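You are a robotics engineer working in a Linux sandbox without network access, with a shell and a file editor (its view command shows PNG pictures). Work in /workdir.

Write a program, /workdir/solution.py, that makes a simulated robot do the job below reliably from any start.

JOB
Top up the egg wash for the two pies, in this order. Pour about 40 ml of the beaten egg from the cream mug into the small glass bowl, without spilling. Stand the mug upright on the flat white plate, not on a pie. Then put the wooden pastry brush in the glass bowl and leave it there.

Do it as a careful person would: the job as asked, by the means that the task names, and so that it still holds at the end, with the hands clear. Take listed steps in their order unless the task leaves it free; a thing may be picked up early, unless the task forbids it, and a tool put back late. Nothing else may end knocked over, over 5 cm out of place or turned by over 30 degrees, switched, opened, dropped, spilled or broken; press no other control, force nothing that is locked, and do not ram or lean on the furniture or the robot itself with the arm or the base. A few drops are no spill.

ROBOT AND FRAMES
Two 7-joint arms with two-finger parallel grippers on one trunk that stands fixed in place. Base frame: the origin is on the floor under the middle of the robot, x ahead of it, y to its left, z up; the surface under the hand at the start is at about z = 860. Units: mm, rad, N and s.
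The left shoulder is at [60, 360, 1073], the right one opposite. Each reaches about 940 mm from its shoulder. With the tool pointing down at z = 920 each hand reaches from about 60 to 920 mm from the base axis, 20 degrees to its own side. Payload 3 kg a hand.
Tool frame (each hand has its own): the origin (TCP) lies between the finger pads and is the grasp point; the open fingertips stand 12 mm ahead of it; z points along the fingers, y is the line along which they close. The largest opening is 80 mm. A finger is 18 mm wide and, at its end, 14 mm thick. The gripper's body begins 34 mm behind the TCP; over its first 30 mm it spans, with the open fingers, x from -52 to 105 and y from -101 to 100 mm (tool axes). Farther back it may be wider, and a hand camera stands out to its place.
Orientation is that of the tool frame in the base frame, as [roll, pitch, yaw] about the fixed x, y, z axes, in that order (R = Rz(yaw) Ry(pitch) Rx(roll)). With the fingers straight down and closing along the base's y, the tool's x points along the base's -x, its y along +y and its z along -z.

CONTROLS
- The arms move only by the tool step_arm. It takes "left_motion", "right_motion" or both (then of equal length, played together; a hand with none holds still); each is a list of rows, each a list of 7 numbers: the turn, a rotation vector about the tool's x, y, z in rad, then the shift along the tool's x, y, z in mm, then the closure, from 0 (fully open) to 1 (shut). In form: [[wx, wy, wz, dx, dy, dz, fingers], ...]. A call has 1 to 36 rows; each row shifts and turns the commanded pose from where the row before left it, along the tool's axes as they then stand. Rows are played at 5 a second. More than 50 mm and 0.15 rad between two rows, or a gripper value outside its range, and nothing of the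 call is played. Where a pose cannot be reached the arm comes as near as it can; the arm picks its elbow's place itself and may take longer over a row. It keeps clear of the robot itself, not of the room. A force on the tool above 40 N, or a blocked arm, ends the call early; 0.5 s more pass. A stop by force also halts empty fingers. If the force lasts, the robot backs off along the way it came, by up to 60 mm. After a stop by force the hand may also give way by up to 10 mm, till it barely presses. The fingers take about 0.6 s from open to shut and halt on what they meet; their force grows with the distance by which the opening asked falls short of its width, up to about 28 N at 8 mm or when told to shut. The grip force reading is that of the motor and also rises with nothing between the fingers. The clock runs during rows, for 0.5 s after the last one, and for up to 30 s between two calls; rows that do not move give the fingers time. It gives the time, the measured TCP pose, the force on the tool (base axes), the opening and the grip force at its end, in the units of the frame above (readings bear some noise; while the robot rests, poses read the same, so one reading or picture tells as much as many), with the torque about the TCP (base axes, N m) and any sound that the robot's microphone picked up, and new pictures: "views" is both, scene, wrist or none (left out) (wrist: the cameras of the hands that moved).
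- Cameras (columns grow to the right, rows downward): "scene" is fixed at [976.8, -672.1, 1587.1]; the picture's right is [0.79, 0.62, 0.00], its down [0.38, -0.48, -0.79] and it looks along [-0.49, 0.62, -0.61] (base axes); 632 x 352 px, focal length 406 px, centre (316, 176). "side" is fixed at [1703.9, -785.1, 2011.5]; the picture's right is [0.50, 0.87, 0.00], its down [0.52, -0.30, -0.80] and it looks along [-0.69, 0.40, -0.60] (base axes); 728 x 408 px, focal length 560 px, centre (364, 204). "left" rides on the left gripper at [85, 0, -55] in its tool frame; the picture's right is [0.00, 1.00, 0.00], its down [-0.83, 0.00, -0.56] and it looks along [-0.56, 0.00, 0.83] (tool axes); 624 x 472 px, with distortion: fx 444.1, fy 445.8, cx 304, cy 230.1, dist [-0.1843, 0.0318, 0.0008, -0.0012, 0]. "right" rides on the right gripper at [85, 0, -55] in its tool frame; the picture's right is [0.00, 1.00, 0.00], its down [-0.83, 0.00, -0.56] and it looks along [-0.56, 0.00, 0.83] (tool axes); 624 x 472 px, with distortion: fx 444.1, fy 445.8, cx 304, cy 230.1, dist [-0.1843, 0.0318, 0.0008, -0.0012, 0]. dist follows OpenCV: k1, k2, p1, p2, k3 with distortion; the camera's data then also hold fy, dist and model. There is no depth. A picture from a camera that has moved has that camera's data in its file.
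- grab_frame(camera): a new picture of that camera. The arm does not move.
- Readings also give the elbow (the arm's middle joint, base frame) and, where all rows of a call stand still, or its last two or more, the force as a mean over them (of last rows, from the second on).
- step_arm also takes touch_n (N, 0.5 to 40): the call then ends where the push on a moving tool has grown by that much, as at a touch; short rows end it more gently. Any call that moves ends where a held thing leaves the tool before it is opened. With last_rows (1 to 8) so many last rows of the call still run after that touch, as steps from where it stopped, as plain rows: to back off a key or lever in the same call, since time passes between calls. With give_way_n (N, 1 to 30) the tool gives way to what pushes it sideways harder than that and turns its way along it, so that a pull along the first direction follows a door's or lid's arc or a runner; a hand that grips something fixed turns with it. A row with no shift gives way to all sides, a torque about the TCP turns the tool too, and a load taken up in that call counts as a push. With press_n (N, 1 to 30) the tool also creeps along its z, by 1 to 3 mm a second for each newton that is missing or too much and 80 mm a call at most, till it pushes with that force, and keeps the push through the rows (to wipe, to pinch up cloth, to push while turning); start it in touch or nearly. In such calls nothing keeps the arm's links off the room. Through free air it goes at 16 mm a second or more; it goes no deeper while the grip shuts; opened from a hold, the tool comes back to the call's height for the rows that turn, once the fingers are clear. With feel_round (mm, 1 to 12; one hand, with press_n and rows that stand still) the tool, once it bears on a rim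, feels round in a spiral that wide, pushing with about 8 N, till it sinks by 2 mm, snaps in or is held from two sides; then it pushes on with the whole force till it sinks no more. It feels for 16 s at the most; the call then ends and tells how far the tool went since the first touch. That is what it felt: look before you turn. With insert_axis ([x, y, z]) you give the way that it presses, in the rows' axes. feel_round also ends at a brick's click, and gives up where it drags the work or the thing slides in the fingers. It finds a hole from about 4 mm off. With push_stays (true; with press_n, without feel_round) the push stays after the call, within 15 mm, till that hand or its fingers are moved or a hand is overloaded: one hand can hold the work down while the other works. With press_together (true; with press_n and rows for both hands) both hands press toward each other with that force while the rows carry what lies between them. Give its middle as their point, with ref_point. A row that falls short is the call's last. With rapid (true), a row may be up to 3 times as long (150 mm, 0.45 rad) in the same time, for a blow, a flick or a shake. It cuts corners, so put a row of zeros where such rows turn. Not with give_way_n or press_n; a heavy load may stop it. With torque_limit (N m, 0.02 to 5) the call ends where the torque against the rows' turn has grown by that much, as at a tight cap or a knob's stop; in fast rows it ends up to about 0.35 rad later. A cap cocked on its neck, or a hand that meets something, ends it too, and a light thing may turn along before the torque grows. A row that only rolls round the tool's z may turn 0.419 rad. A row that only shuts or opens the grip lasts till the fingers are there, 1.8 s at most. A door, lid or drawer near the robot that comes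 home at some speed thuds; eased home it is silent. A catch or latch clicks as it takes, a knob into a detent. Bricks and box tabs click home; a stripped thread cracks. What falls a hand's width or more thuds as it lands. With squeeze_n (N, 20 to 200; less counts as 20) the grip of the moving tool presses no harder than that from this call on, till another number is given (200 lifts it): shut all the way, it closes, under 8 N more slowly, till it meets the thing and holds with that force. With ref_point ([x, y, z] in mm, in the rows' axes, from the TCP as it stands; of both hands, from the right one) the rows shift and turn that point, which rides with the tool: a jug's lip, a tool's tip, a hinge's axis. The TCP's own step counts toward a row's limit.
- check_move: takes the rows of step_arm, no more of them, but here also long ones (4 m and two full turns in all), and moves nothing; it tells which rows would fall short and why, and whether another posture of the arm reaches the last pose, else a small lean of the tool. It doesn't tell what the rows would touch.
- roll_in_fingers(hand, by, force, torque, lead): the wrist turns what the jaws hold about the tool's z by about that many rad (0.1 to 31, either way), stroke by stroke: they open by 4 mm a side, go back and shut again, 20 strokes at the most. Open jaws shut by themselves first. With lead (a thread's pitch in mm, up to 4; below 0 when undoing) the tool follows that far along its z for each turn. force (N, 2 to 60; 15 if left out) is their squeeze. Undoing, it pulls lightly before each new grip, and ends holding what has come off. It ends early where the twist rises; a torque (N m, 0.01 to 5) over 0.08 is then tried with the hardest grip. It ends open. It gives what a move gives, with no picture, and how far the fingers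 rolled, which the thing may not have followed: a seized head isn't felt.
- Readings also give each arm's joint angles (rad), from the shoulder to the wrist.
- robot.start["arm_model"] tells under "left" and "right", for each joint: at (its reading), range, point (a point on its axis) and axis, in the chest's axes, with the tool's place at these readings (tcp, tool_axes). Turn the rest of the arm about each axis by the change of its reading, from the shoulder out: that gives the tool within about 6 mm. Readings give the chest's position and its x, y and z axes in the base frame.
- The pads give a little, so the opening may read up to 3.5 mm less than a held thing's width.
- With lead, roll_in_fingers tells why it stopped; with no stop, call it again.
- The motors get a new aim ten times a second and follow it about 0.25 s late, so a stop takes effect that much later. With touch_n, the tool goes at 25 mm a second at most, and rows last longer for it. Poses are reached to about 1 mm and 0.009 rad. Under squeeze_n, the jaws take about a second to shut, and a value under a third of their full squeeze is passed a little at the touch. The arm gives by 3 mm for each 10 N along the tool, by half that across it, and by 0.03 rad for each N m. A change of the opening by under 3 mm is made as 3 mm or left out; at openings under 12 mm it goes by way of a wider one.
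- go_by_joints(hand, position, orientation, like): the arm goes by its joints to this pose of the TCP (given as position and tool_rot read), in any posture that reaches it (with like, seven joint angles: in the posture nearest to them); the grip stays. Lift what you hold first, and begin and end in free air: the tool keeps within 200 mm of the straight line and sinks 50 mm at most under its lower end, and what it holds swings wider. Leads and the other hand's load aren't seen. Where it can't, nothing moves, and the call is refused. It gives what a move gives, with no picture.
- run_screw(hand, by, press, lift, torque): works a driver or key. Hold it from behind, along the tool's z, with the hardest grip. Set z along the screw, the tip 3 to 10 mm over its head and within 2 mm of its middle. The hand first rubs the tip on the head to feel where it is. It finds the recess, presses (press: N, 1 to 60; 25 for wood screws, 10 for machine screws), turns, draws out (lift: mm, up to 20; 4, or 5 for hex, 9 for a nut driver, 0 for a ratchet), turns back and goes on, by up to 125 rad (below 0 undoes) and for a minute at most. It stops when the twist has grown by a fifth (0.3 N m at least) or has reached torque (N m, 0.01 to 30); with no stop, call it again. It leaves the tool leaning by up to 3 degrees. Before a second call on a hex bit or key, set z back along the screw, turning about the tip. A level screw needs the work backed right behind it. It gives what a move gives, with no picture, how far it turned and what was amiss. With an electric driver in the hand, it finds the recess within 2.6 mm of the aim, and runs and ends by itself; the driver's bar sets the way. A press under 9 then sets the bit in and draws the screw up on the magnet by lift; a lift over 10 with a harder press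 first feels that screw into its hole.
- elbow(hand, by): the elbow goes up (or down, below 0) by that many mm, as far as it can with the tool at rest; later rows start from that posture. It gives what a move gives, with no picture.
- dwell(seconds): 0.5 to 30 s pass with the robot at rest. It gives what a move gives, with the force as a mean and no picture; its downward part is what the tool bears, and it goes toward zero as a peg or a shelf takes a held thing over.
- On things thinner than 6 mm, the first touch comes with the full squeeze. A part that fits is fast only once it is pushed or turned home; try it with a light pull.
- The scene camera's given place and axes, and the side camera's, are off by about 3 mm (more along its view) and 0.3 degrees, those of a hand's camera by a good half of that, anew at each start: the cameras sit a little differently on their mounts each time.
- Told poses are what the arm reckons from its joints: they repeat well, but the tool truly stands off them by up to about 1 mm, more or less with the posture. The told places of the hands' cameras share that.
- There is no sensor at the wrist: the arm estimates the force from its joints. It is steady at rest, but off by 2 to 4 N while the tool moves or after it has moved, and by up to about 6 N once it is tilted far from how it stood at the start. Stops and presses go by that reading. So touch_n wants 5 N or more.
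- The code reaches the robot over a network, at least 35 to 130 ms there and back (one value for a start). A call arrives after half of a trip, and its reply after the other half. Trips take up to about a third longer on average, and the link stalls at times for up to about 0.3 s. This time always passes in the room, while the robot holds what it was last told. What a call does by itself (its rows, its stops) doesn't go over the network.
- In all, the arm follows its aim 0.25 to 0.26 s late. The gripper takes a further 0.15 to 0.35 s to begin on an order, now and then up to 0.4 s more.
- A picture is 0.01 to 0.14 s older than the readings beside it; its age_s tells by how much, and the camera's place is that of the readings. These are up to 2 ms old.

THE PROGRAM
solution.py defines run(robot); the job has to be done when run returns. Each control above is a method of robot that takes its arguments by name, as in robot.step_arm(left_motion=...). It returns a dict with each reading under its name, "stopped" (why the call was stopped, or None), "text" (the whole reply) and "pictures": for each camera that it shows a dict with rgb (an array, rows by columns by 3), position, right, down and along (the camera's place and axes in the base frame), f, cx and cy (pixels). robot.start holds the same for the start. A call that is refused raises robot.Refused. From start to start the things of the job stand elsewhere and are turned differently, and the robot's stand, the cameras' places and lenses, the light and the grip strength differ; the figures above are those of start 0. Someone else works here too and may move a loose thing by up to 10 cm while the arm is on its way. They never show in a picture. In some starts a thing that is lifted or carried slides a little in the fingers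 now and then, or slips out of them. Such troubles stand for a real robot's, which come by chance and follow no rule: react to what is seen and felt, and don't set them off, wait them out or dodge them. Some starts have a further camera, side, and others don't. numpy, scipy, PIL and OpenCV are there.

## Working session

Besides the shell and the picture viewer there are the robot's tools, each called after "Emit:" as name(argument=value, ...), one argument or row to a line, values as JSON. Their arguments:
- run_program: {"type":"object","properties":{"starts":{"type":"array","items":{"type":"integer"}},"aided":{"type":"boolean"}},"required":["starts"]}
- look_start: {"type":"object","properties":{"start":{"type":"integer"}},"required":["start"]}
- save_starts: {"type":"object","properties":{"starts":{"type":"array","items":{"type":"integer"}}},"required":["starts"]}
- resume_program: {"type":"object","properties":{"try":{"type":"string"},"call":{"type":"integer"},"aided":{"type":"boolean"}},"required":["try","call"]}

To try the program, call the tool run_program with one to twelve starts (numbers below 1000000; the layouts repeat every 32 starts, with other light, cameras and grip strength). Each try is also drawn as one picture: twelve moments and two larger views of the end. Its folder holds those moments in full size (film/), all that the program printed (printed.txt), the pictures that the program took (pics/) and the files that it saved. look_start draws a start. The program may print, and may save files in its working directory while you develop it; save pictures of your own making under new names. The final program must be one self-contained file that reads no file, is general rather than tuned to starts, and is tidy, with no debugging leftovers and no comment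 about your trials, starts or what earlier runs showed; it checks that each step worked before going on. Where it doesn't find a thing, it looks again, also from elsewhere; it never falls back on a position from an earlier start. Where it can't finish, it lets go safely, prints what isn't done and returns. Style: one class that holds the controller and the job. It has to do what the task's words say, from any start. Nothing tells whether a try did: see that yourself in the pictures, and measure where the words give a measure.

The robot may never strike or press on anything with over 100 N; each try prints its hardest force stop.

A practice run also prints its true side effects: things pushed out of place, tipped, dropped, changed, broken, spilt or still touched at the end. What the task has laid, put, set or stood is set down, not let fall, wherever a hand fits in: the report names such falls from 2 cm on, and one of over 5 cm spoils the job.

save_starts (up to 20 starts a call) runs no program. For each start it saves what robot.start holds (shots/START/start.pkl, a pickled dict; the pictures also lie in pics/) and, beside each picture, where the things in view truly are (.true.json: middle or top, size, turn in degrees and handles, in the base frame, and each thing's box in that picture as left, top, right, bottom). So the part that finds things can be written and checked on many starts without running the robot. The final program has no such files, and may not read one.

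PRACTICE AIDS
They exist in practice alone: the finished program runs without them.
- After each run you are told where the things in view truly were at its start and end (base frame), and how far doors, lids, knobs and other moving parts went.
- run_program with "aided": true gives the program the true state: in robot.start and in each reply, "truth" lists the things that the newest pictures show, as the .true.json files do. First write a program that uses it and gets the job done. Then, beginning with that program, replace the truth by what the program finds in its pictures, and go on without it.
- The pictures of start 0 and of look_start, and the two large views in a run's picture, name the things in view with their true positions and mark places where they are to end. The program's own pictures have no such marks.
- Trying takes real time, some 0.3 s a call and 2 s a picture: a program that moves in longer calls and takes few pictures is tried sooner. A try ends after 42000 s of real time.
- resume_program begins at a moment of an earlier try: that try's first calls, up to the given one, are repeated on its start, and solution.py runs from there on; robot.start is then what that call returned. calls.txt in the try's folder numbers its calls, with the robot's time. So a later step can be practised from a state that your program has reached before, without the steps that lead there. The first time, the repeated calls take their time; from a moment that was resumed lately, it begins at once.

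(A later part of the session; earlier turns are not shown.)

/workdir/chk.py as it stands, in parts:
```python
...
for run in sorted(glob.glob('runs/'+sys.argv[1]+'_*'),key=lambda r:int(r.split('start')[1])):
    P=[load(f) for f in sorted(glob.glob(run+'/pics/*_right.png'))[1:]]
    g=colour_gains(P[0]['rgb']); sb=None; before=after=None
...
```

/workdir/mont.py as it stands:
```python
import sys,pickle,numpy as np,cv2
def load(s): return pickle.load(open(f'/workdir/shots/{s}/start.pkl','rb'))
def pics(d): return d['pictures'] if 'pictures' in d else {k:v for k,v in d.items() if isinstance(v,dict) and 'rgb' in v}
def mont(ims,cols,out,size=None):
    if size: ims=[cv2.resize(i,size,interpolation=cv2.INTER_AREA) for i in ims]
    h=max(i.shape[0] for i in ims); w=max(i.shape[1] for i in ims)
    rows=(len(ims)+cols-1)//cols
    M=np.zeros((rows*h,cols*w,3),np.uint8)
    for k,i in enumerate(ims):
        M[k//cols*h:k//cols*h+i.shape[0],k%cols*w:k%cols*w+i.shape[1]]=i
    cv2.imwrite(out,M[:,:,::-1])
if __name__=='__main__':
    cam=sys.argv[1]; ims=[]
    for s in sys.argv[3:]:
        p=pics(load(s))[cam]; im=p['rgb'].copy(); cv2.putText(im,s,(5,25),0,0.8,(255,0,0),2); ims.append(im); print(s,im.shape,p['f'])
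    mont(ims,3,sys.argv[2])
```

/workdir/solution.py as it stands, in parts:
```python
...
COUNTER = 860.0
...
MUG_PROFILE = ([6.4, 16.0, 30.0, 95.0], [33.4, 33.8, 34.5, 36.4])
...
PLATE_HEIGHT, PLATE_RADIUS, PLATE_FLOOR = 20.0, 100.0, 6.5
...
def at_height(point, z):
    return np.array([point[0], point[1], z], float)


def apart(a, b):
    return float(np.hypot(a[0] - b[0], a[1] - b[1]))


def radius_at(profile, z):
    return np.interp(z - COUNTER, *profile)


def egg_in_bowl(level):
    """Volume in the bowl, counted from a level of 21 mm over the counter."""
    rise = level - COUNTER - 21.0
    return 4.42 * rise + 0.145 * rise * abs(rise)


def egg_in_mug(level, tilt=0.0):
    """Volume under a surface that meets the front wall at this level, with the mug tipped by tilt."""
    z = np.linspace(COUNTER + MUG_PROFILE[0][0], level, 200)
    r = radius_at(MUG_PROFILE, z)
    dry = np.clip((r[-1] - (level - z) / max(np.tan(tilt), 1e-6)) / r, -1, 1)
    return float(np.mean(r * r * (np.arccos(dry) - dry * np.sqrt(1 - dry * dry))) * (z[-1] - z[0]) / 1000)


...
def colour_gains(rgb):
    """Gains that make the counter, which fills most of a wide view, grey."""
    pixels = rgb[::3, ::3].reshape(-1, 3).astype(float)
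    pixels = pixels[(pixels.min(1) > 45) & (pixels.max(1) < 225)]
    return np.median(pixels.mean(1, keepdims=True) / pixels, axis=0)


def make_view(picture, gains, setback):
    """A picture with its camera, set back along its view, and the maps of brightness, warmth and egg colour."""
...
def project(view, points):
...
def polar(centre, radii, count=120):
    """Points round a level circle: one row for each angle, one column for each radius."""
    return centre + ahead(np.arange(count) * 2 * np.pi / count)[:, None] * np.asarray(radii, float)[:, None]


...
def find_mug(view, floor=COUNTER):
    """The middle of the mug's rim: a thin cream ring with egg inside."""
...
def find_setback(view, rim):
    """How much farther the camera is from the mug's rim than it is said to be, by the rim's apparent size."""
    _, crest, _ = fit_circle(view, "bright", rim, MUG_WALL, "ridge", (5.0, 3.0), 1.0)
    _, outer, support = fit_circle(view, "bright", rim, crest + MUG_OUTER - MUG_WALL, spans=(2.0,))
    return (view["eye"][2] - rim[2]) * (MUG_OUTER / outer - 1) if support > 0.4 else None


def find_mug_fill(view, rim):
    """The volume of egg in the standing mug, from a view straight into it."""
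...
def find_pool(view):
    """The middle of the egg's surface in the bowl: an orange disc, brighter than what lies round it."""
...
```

Emit:
run_program(
  starts=[40001,41008,42004,43031,44024,45017,46012,47005,48030],
  aided=false,
)

```text
start 40001: the program ran to its end; ended at 132 s after 109 calls; force stops 0; side effects: none; picture: runs/038_start40001/film.png
truly, at the start (base frame, mm): mug middle [260.0, -199.0, 907.0], turned 87.0 degrees; glass bowl middle [371.0, 167.0, 887.0], turned 90.0 degrees; side plate middle [758.0, -133.0, 870.0], turned -16.0 degrees; pastry brush middle [271.0, 51.0, 869.0], turned -87.0 degrees; rolling pin middle [559.0, 280.0, 881.0], turned -15.0 degrees; meat pie middle [447.0, -242.0, 881.0], turned 90.0 degrees; flour bag middle [527.0, -471.0, 946.0], turned 134.0 degrees; meat pie middle [448.0, -22.0, 881.0], turned 90.0 degrees; fork middle [391.0, 259.0, 866.0], turned -38.0 degrees; frying pan middle [621.0, 595.0, 903.0], turned 70.0 degrees
truly, at the end (base frame, mm): mug middle [765.0, -146.0, 914.0], turned -70.0 degrees; glass bowl middle [371.0, 167.0, 887.0], turned 90.0 degrees; side plate middle [758.0, -133.0, 870.0], turned -16.0 degrees; pastry brush middle [366.0, 216.0, 920.0], turned -90.0 degrees; flour bag middle [527.0, -471.0, 946.0], turned 134.0 degrees; meat pie middle [447.0, -242.0, 881.0], turned 90.0 degrees; dough ball middle [488.0, -583.0, 884.0]; fork middle [391.0, 259.0, 866.0], turned -38.0 degrees; frying pan middle [621.0, 595.0, 903.0], turned 70.0 degrees; rolling pin middle [559.0, 280.0, 881.0], turned -15.0 degrees; pastry trimmings middle [612.0, -556.0, 876.0]
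Poured 41 ml.
All done.

start 41008: the program ran to its end; ended at 128 s after 109 calls; force stops 0; side effects: none; picture: runs/038_start41008/film.png
truly, at the start (base frame, mm): mug middle [383.0, -198.0, 907.0], turned -73.0 degrees; glass bowl middle [471.0, 117.0, 887.0], turned 90.0 degrees; side plate middle [799.0, -87.0, 870.0], turned -109.0 degrees; pastry brush middle [371.0, 1.0, 869.0], turned -87.0 degrees; fork middle [491.0, 209.0, 866.0], turned -38.0 degrees; rolling pin middle [659.0, 230.0, 881.0], turned -15.0 degrees; meat pie middle [547.0, -292.0, 881.0], turned 90.0 degrees; flour bag middle [627.0, -521.0, 946.0], turned 134.0 degrees; frying pan middle [721.0, 545.0, 903.0], turned 70.0 degrees; meat pie middle [548.0, -72.0, 881.0], turned 90.0 degrees
truly, at the end (base frame, mm): mug middle [796.0, -73.0, 914.0], turned 107.0 degrees; glass bowl middle [471.0, 117.0, 887.0], turned 90.0 degrees; side plate middle [799.0, -87.0, 870.0], turned -109.0 degrees; pastry brush middle [471.0, 166.0, 919.0], turned -90.0 degrees; flour bag middle [627.0, -521.0, 946.0], turned 134.0 degrees; meat pie middle [547.0, -292.0, 881.0], turned 90.0 degrees; dough ball middle [588.0, -633.0, 884.0]
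Poured 39 ml.
All done.

start 42004: the program ran to its end; ended at 128 s after 147 calls; force stops 0; side effects: none; picture: runs/038_start42004/film.png
truly, at the start (base frame, mm): mug middle [386.0, -179.0, 907.0], turned 62.0 degrees; glass bowl middle [471.0, 167.0, 887.0], turned 90.0 degrees; side plate middle [914.0, -20.0, 870.0], turned 12.0 degrees; pastry brush middle [371.0, 51.0, 869.0], turned -87.0 degrees; meat pie middle [547.0, -242.0, 881.0], turned 90.0 degrees; flour bag middle [627.0, -471.0, 946.0], turned 134.0 degrees; fork middle [491.0, 259.0, 866.0], turned -38.0 degrees; meat pie middle [548.0, -22.0, 881.0], turned 90.0 degrees; rolling pin middle [659.0, 280.0, 881.0], turned -15.0 degrees
truly, at the end (base frame, mm): mug middle [900.0, -41.0, 914.0], turned -55.0 degrees; glass bowl middle [471.0, 167.0, 887.0], turned 90.0 degrees; side plate middle [914.0, -20.0, 870.0], turned 12.0 degrees; pastry brush middle [471.0, 214.0, 919.0], turned -90.0 degrees; flour bag middle [627.0, -471.0, 946.0], turned 134.0 degrees; meat pie middle [547.0, -242.0, 881.0], turned 90.0 degrees; dough ball middle [588.0, -583.0, 884.0]; fork middle [491.0, 259.0, 866.0], turned -38.0 degrees
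Poured 39 ml.
All done.

start 43031: the program ran to its end; ended at 130 s after 119 calls; force stops 0; side effects: none; picture: runs/038_start43031/film.png
truly, at the start (base frame, mm): mug middle [314.0, -180.0, 907.0], turned -82.0 degrees; glass bowl middle [421.0, 117.0, 887.0], turned 90.0 degrees; side plate middle [852.0, -22.0, 870.0], turned 162.0 degrees; pastry brush middle [321.0, 1.0, 869.0], turned -87.0 degrees; rolling pin middle [609.0, 230.0, 881.0], turned -15.0 degrees; fork middle [441.0, 209.0, 866.0], turned -38.0 degrees; meat pie middle [497.0, -292.0, 881.0], turned 90.0 degrees; frying pan middle [671.0, 545.0, 903.0], turned 70.0 degrees; meat pie middle [498.0, -72.0, 881.0], turned 90.0 degrees; flour bag middle [577.0, -521.0, 946.0], turned 134.0 degrees
truly, at the end (base frame, mm): mug middle [855.0, -10.0, 914.0], turned 105.0 degrees; glass bowl middle [421.0, 116.0, 887.0], turned 90.0 degrees; side plate middle [852.0, -22.0, 870.0], turned 162.0 degrees; pastry brush middle [423.0, 164.0, 919.0], turned -90.0 degrees; flour bag middle [577.0, -521.0, 946.0], turned 134.0 degrees; meat pie middle [497.0, -292.0, 881.0], turned 90.0 degrees; dough ball middle [538.0, -633.0, 884.0]; frying pan middle [671.0, 545.0, 903.0], turned 70.0 degrees; fork middle [441.0, 209.0, 866.0], turned -38.0 degrees
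truly, parts that move: top baking unit drawer slides from 0 (shut) to 453 (open) mm: 0 at the start, 0 to 0 on the way, 0 at the end
Poured 41 ml.
All done.

start 44024: the program ran to its end; ended at 123 s after 107 calls; force stops 0; side effects: none; picture: runs/038_start44024/film.png
truly, at the start (base frame, mm): mug middle [326.0, -237.0, 907.0], turned 57.0 degrees; glass bowl middle [421.0, 117.0, 887.0], turned 90.0 degrees; side plate middle [871.0, -128.0, 870.0], turned -33.0 degrees; pastry brush middle [321.0, 1.0, 869.0], turned -87.0 degrees; meat pie middle [497.0, -292.0, 881.0], turned 90.0 degrees; meat pie middle [498.0, -72.0, 881.0], turned 90.0 degrees; flour bag middle [577.0, -521.0, 946.0], turned 134.0 degrees; rolling pin middle [609.0, 230.0, 881.0], turned -15.0 degrees; fork middle [441.0, 209.0, 866.0], turned -38.0 degrees
truly, at the end (base frame, mm): mug middle [880.0, -138.0, 914.0], turned -68.0 degrees; glass bowl middle [421.0, 117.0, 887.0], turned 90.0 degrees; side plate middle [871.0, -128.0, 870.0], turned -33.0 degrees; pastry brush middle [422.0, 166.0, 919.0], turned -90.0 degrees; flour bag middle [577.0, -521.0, 946.0], turned 134.0 degrees; meat pie middle [497.0, -292.0, 881.0], turned 90.0 degrees; dough ball middle [538.0, -633.0, 884.0]; frying pan middle [671.0, 545.0, 903.0], turned 70.0 degrees; fork middle [441.0, 209.0, 866.0], turned -38.0 degrees
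Poured 40 ml.
All done.

start 45017: the program ran to its end; ended at 119 s after 108 calls; force stops 0; side effects: none; picture: runs/038_start45017/film.png
truly, at the start (base frame, mm): mug middle [323.0, -216.0, 907.0], turned 13.0 degrees; glass bowl middle [421.0, 67.0, 887.0], turned 90.0 degrees; side plate middle [763.0, -136.0, 870.0], turned 164.0 degrees; pastry brush middle [321.0, -49.0, 869.0], turned -87.0 degrees; flour bag middle [577.0, -571.0, 946.0], turned 134.0 degrees; meat pie middle [497.0, -342.0, 881.0], turned 90.0 degrees; rolling pin middle [609.0, 180.0, 881.0], turned -15.0 degrees; fork middle [441.0, 159.0, 866.0], turned -38.0 degrees; meat pie middle [498.0, -122.0, 881.0], turned 90.0 degrees
truly, at the end (base frame, mm): mug middle [761.0, -122.0, 914.0], turned 105.0 degrees; glass bowl middle [421.0, 67.0, 887.0], turned 90.0 degrees; side plate middle [763.0, -136.0, 870.0], turned 164.0 degrees; pastry brush middle [423.0, 114.0, 919.0], turned -90.0 degrees; meat pie middle [497.0, -342.0, 881.0], turned 90.0 degrees; flour bag middle [577.0, -571.0, 946.0], turned 134.0 degrees; frying pan middle [671.0, 495.0, 903.0], turned 70.0 degrees
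Poured 40 ml.
All done.

start 46012: the program ran to its end; ended at 124 s after 108 calls; force stops 0; side effects: none; picture: runs/038_start46012/film.png
truly, at the start (base frame, mm): mug middle [362.0, -301.0, 907.0], turned 82.0 degrees; glass bowl middle [471.0, 167.0, 887.0], turned 90.0 degrees; side plate middle [768.0, 55.0, 870.0], turned 102.0 degrees; pastry brush middle [371.0, 51.0, 869.0], turned -87.0 degrees; meat pie middle [547.0, -242.0, 881.0], turned 90.0 degrees; flour bag middle [627.0, -471.0, 946.0], turned 134.0 degrees; meat pie middle [548.0, -22.0, 881.0], turned 90.0 degrees; fork middle [491.0, 259.0, 866.0], turned -38.0 degrees; rolling pin middle [659.0, 280.0, 881.0], turned -15.0 degrees; dough ball middle [588.0, -583.0, 884.0]; pastry trimmings middle [712.0, -556.0, 876.0]
truly, at the end (base frame, mm): mug middle [776.0, 44.0, 914.0], turned -61.0 degrees; glass bowl middle [471.0, 167.0, 887.0], turned 90.0 degrees; side plate middle [768.0, 55.0, 870.0], turned 102.0 degrees; pastry brush middle [471.0, 215.0, 919.0], turned -90.0 degrees; flour bag middle [627.0, -471.0, 946.0], turned 134.0 degrees; meat pie middle [547.0, -242.0, 881.0], turned 90.0 degrees; dough ball middle [588.0, -583.0, 884.0]; fork middle [491.0, 259.0, 866.0], turned -38.0 degrees
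Poured 38 ml.
All done.

start 47005: the program ran to its end; ended at 132 s after 109 calls; force stops 0; side effects: none; picture: runs/038_start47005/film.png
truly, at the start (base frame, mm): mug middle [328.0, -181.0, 907.0], turned -128.0 degrees; glass bowl middle [421.0, 167.0, 887.0], turned 90.0 degrees; side plate middle [827.0, -69.0, 870.0], turned 178.0 degrees; pastry brush middle [321.0, 51.0, 869.0], turned -87.0 degrees; meat pie middle [497.0, -242.0, 881.0], turned 90.0 degrees; meat pie middle [498.0, -22.0, 881.0], turned 90.0 degrees; rolling pin middle [609.0, 280.0, 881.0], turned -15.0 degrees; flour bag middle [577.0, -471.0, 946.0], turned 134.0 degrees; fork middle [441.0, 259.0, 866.0], turned -38.0 degrees
truly, at the end (base frame, mm): mug middle [824.0, -57.0, 914.0], turned 89.0 degrees; glass bowl middle [421.0, 167.0, 887.0], turned 90.0 degrees; side plate middle [827.0, -69.0, 870.0], turned 178.0 degrees; pastry brush middle [422.0, 214.0, 919.0], turned -90.0 degrees; flour bag middle [577.0, -471.0, 946.0], turned 134.0 degrees; meat pie middle [497.0, -242.0, 881.0], turned 90.0 degrees; dough ball middle [538.0, -583.0, 884.0]; fork middle [441.0, 259.0, 866.0], turned -38.0 degrees; frying pan middle [671.0, 595.0, 903.0], turned 70.0 degrees
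Poured 38 ml.
All done.

start 48030: the program ran to its end; ended at 130 s after 109 calls; force stops 0; side effects: none; picture: runs/038_start48030/film.png
truly, at the start (base frame, mm): mug middle [309.0, -318.0, 907.0], turned -93.0 degrees; glass bowl middle [421.0, 117.0, 887.0], turned 90.0 degrees; side plate middle [792.0, -93.0, 870.0], turned 131.0 degrees; pastry brush middle [321.0, 1.0, 869.0], turned -87.0 degrees; meat pie middle [497.0, -292.0, 881.0], turned 90.0 degrees; rolling pin middle [609.0, 230.0, 881.0], turned -15.0 degrees; meat pie middle [498.0, -72.0, 881.0], turned 90.0 degrees; fork middle [441.0, 209.0, 866.0], turned -38.0 degrees; flour bag middle [577.0, -521.0, 946.0], turned 134.0 degrees
truly, at the end (base frame, mm): mug middle [786.0, -79.0, 914.0], turned 109.0 degrees; glass bowl middle [421.0, 117.0, 887.0], turned 90.0 degrees; side plate middle [792.0, -93.0, 870.0], turned 131.0 degrees; pastry brush middle [421.0, 165.0, 919.0], turned -90.0 degrees; flour bag middle [577.0, -521.0, 946.0], turned 134.0 degrees; meat pie middle [497.0, -292.0, 881.0], turned 90.0 degrees; dough ball middle [538.0, -633.0, 884.0]; frying pan middle [671.0, 545.0, 903.0], turned 70.0 degrees; fork middle [441.0, 209.0, 866.0], turned -38.0 degrees
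Poured 36 ml.
All done.
```

```bash
cd /workdir && python chk.py 038 && cmp solution.py solution_v4.py && cmp solution.py runs/038_start40001/solution.py && grep -n "open(\|truth\|note(\|pickle" solution.py; echo checked
```

```text
start40001 before 97.6 after 58.3 left the mug 39.3 ['Poured 41 ml.\n']
start41008 before 85.1 after 47.7 left the mug 37.4 ['Poured 39 ml.\n']
start42004 before 106.3 after 65.6 left the mug 40.6 ['Poured 39 ml.\n']
start43031 before 81.0 after 36.4 left the mug 44.6 ['Poured 41 ml.\n']
start44024 before 88.6 after 47.6 left the mug 41.0 ['Poured 40 ml.\n']
start45017 before 109.4 after 57.5 left the mug 51.8 ['Poured 40 ml.\n']
start46012 before 114.6 after 76.2 left the mug 38.3 ['Poured 38 ml.\n']
start47005 before 89.3 after 48.4 left the mug 40.9 ['Poured 38 ml.\n']
start48030 before 80.8 after 45.1 left the mug 35.8 ['Poured 36 ml.\n']
checked
```

View /workdir/v/a.png

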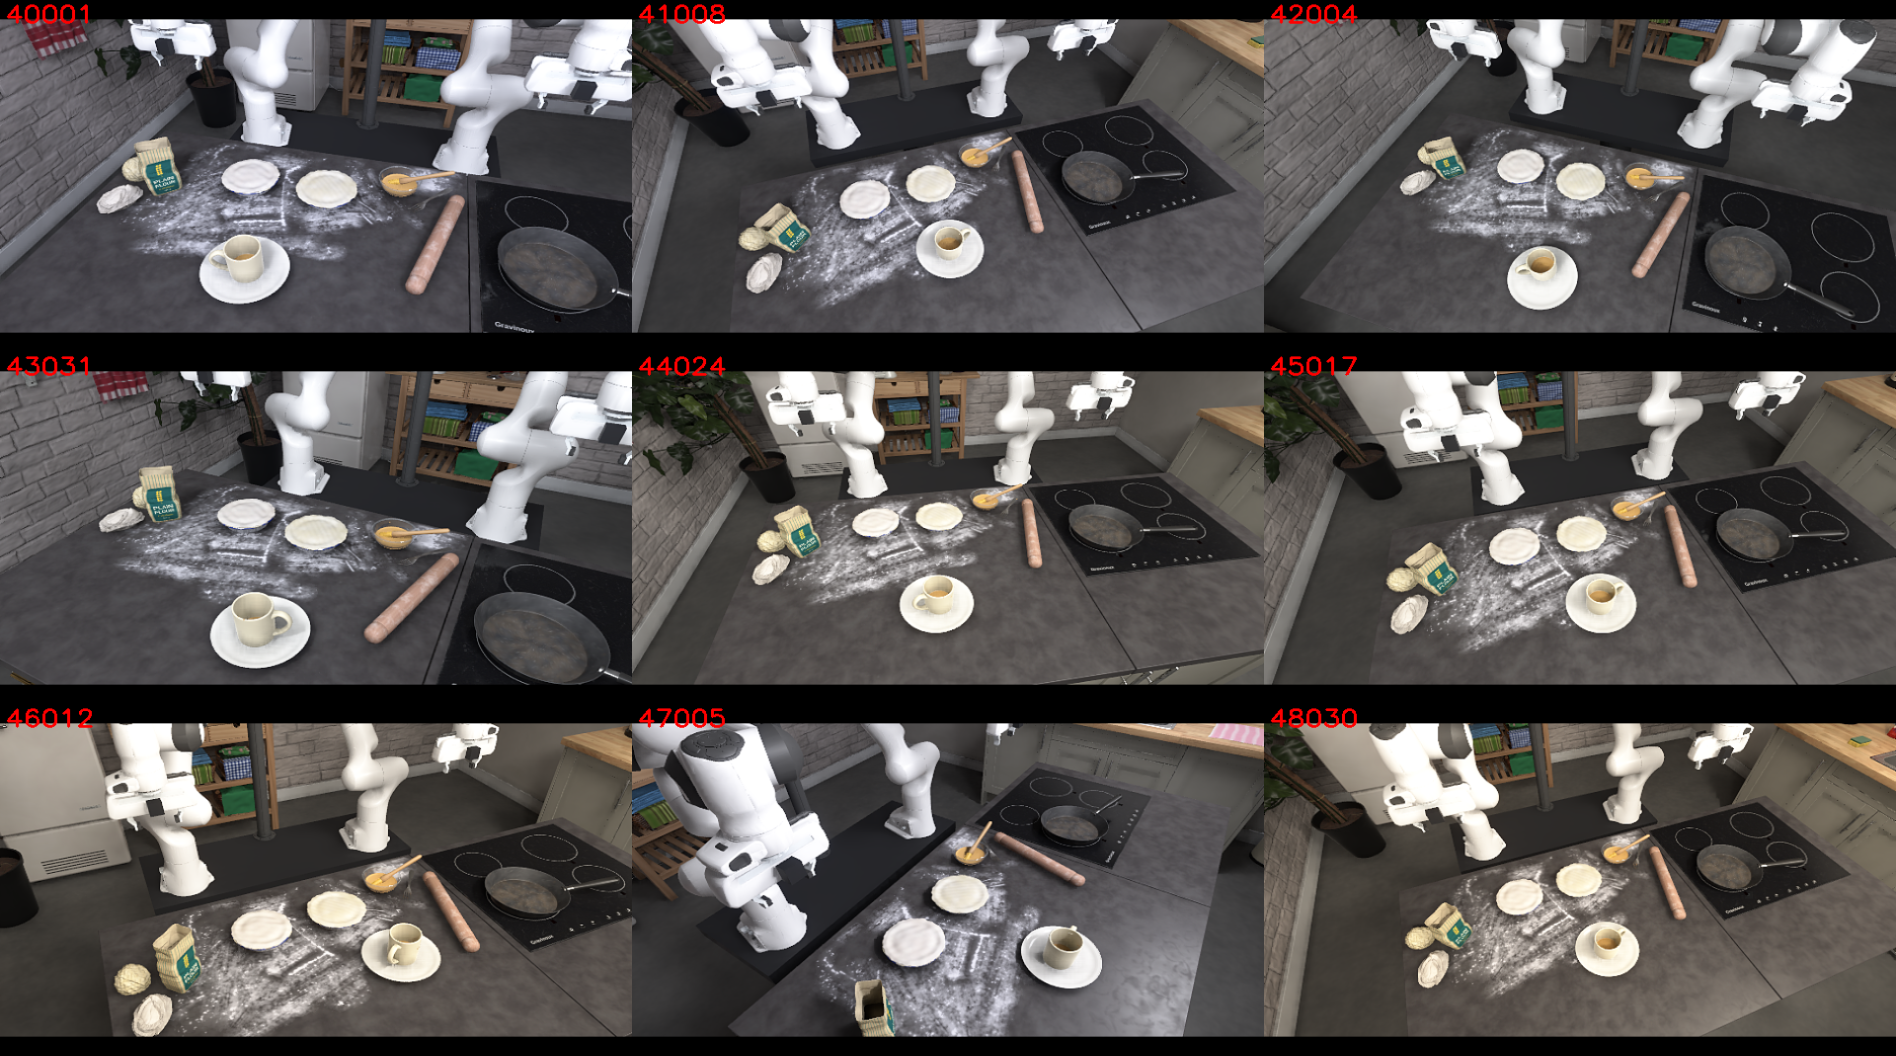

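```bash
cd /workdir && cat > t21.py <<'P'
import sys,glob,json
exec(open('solution.py').read())
from PIL import Image
from mont import mont
def load(f):
    d=json.load(open(f[:-4]+'.json')); d['rgb']=np.array(Image.open(f).convert('RGB')); return d
ims=[]
for run in sorted(glob.glob('runs/038_*')):
    L=[load(f) for f in sorted(glob.glob(run+'/pics/*_left.png'))[1:]]
    g=colour_gains(L[0]['rgb']); a,b=(find_pool(make_view(p,g,0)) for p in L[:2])
    print(run[9:],'bowl by the left camera: %.1f ml'%(egg_in_bowl(b[2])-egg_in_bowl(a[2])))
    if run[-5:] in ('45017','42004'):
        P=[load(f) for f in sorted(glob.glob(run+'/pics/*_right.png'))[1:]]; g=colour_gains(P[0]['rgb'])
        for p in P[:8]:
            v=make_view(p,g,0); r=find_mug(v) if v['eye'][2]<1170 and v['axes'][2,2]<-0.99 else None
            if r is not None and apart(r,v['eye'])<10: sb=find_setback(v,r); first=p; break
        for p,floor in ((first,0),(P[-1],PLATE_FLOOR)):
            v=make_view(p,g,sb); v['eye']=v['eye']-Z*floor; r=find_mug(v); vol=find_mug_fill(v,r)
            zs=COUNTER+np.arange(8,60,0.1); z=zs[np.argmin([abs(egg_in_mug(q)-vol) for q in zs])]
            im=cv2.resize(p['rgb'],None,fx=3,fy=3,interpolation=cv2.INTER_CUBIC)
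            for q in project(v,polar(at_height(r,z),[radius_at(MUG_PROFILE,z)],40)[:,0]): cv2.circle(im,tuple(np.int32(q*3+1)),2,(0,255,255),-1)
            c=np.int32(project(v,at_height(r,z))*3); im=im[max(c[1]-300,0):c[1]+300,c[0]-300:c[0]+300].copy()
            cv2.putText(im,'%s %.0f ml'%(run[-5:],vol),(5,30),0,1,(255,0,0),2); ims.append(im)
            print('   setback %.1f level %.1f vol %.1f eye %.0f'%(sb,z-COUNTER,vol,v['eye'][2]))
mont(ims,2,'v/a.png',(600,600))
P
python t21.py
```

```text
start40001 bowl by the left camera: 41.6 ml
start41008 bowl by the left camera: 37.9 ml
start42004 bowl by the left camera: 45.5 ml
   setback -1.3 level 35.7 vol 106.4 eye 1144
   setback -1.3 level 24.8 vol 65.6 eye 1125
start43031 bowl by the left camera: 49.1 ml
start44024 bowl by the left camera: 48.1 ml
start45017 bowl by the left camera: 37.7 ml
   setback 0.6 level 36.6 vol 109.4 eye 1146
   setback 0.6 level 22.6 vol 57.5 eye 1127
start46012 bowl by the left camera: 35.8 ml
start47005 bowl by the left camera: 40.3 ml
start48030 bowl by the left camera: 36.1 ml
```

View /workdir/v/a.png

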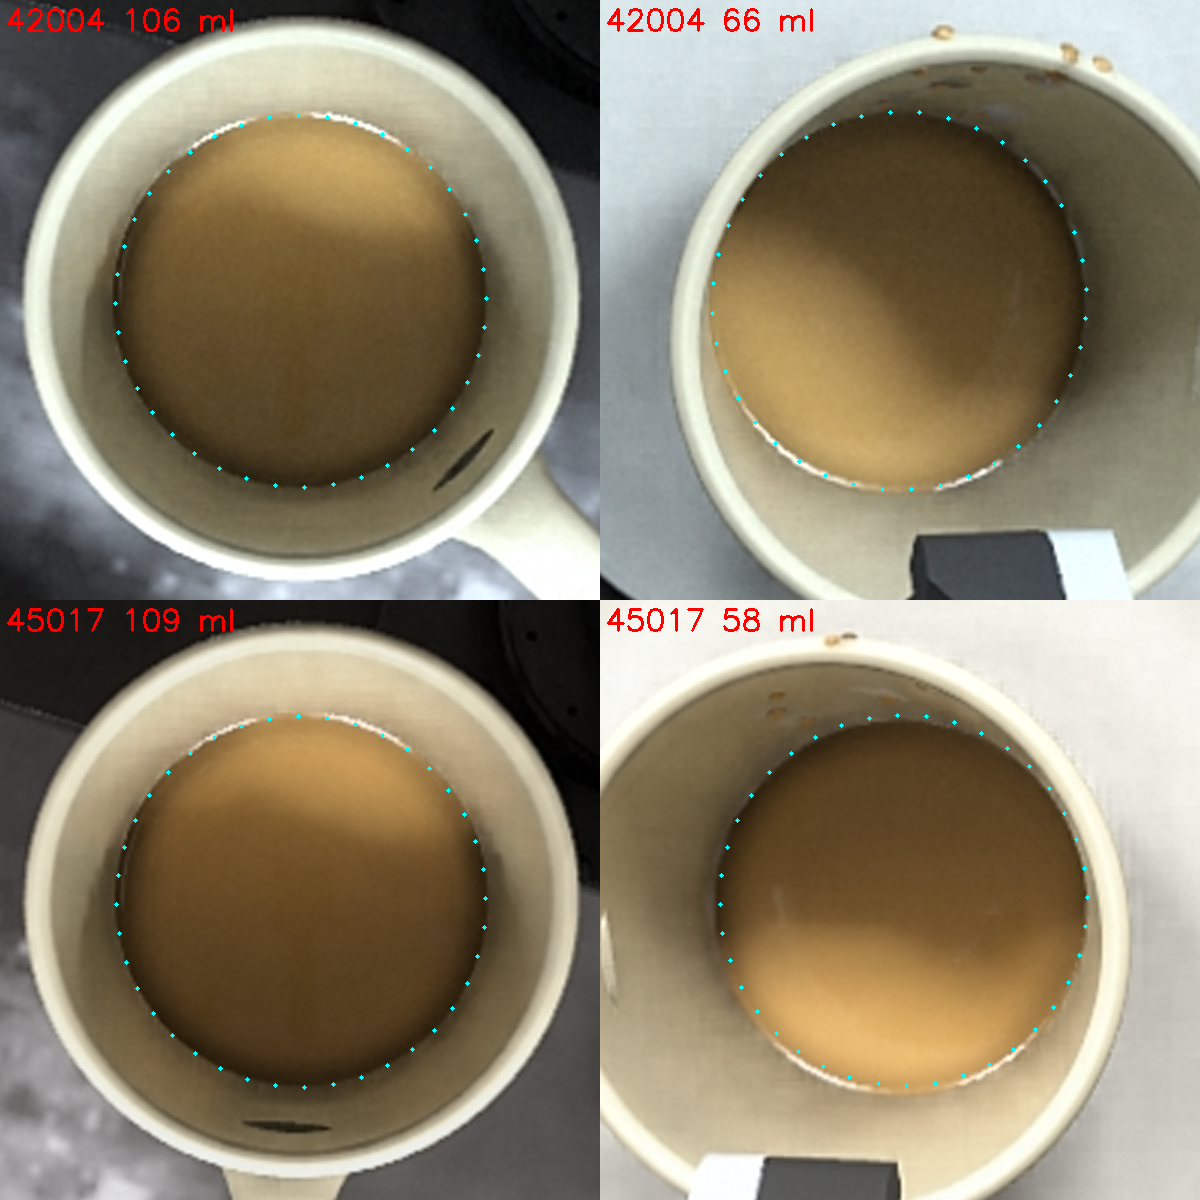

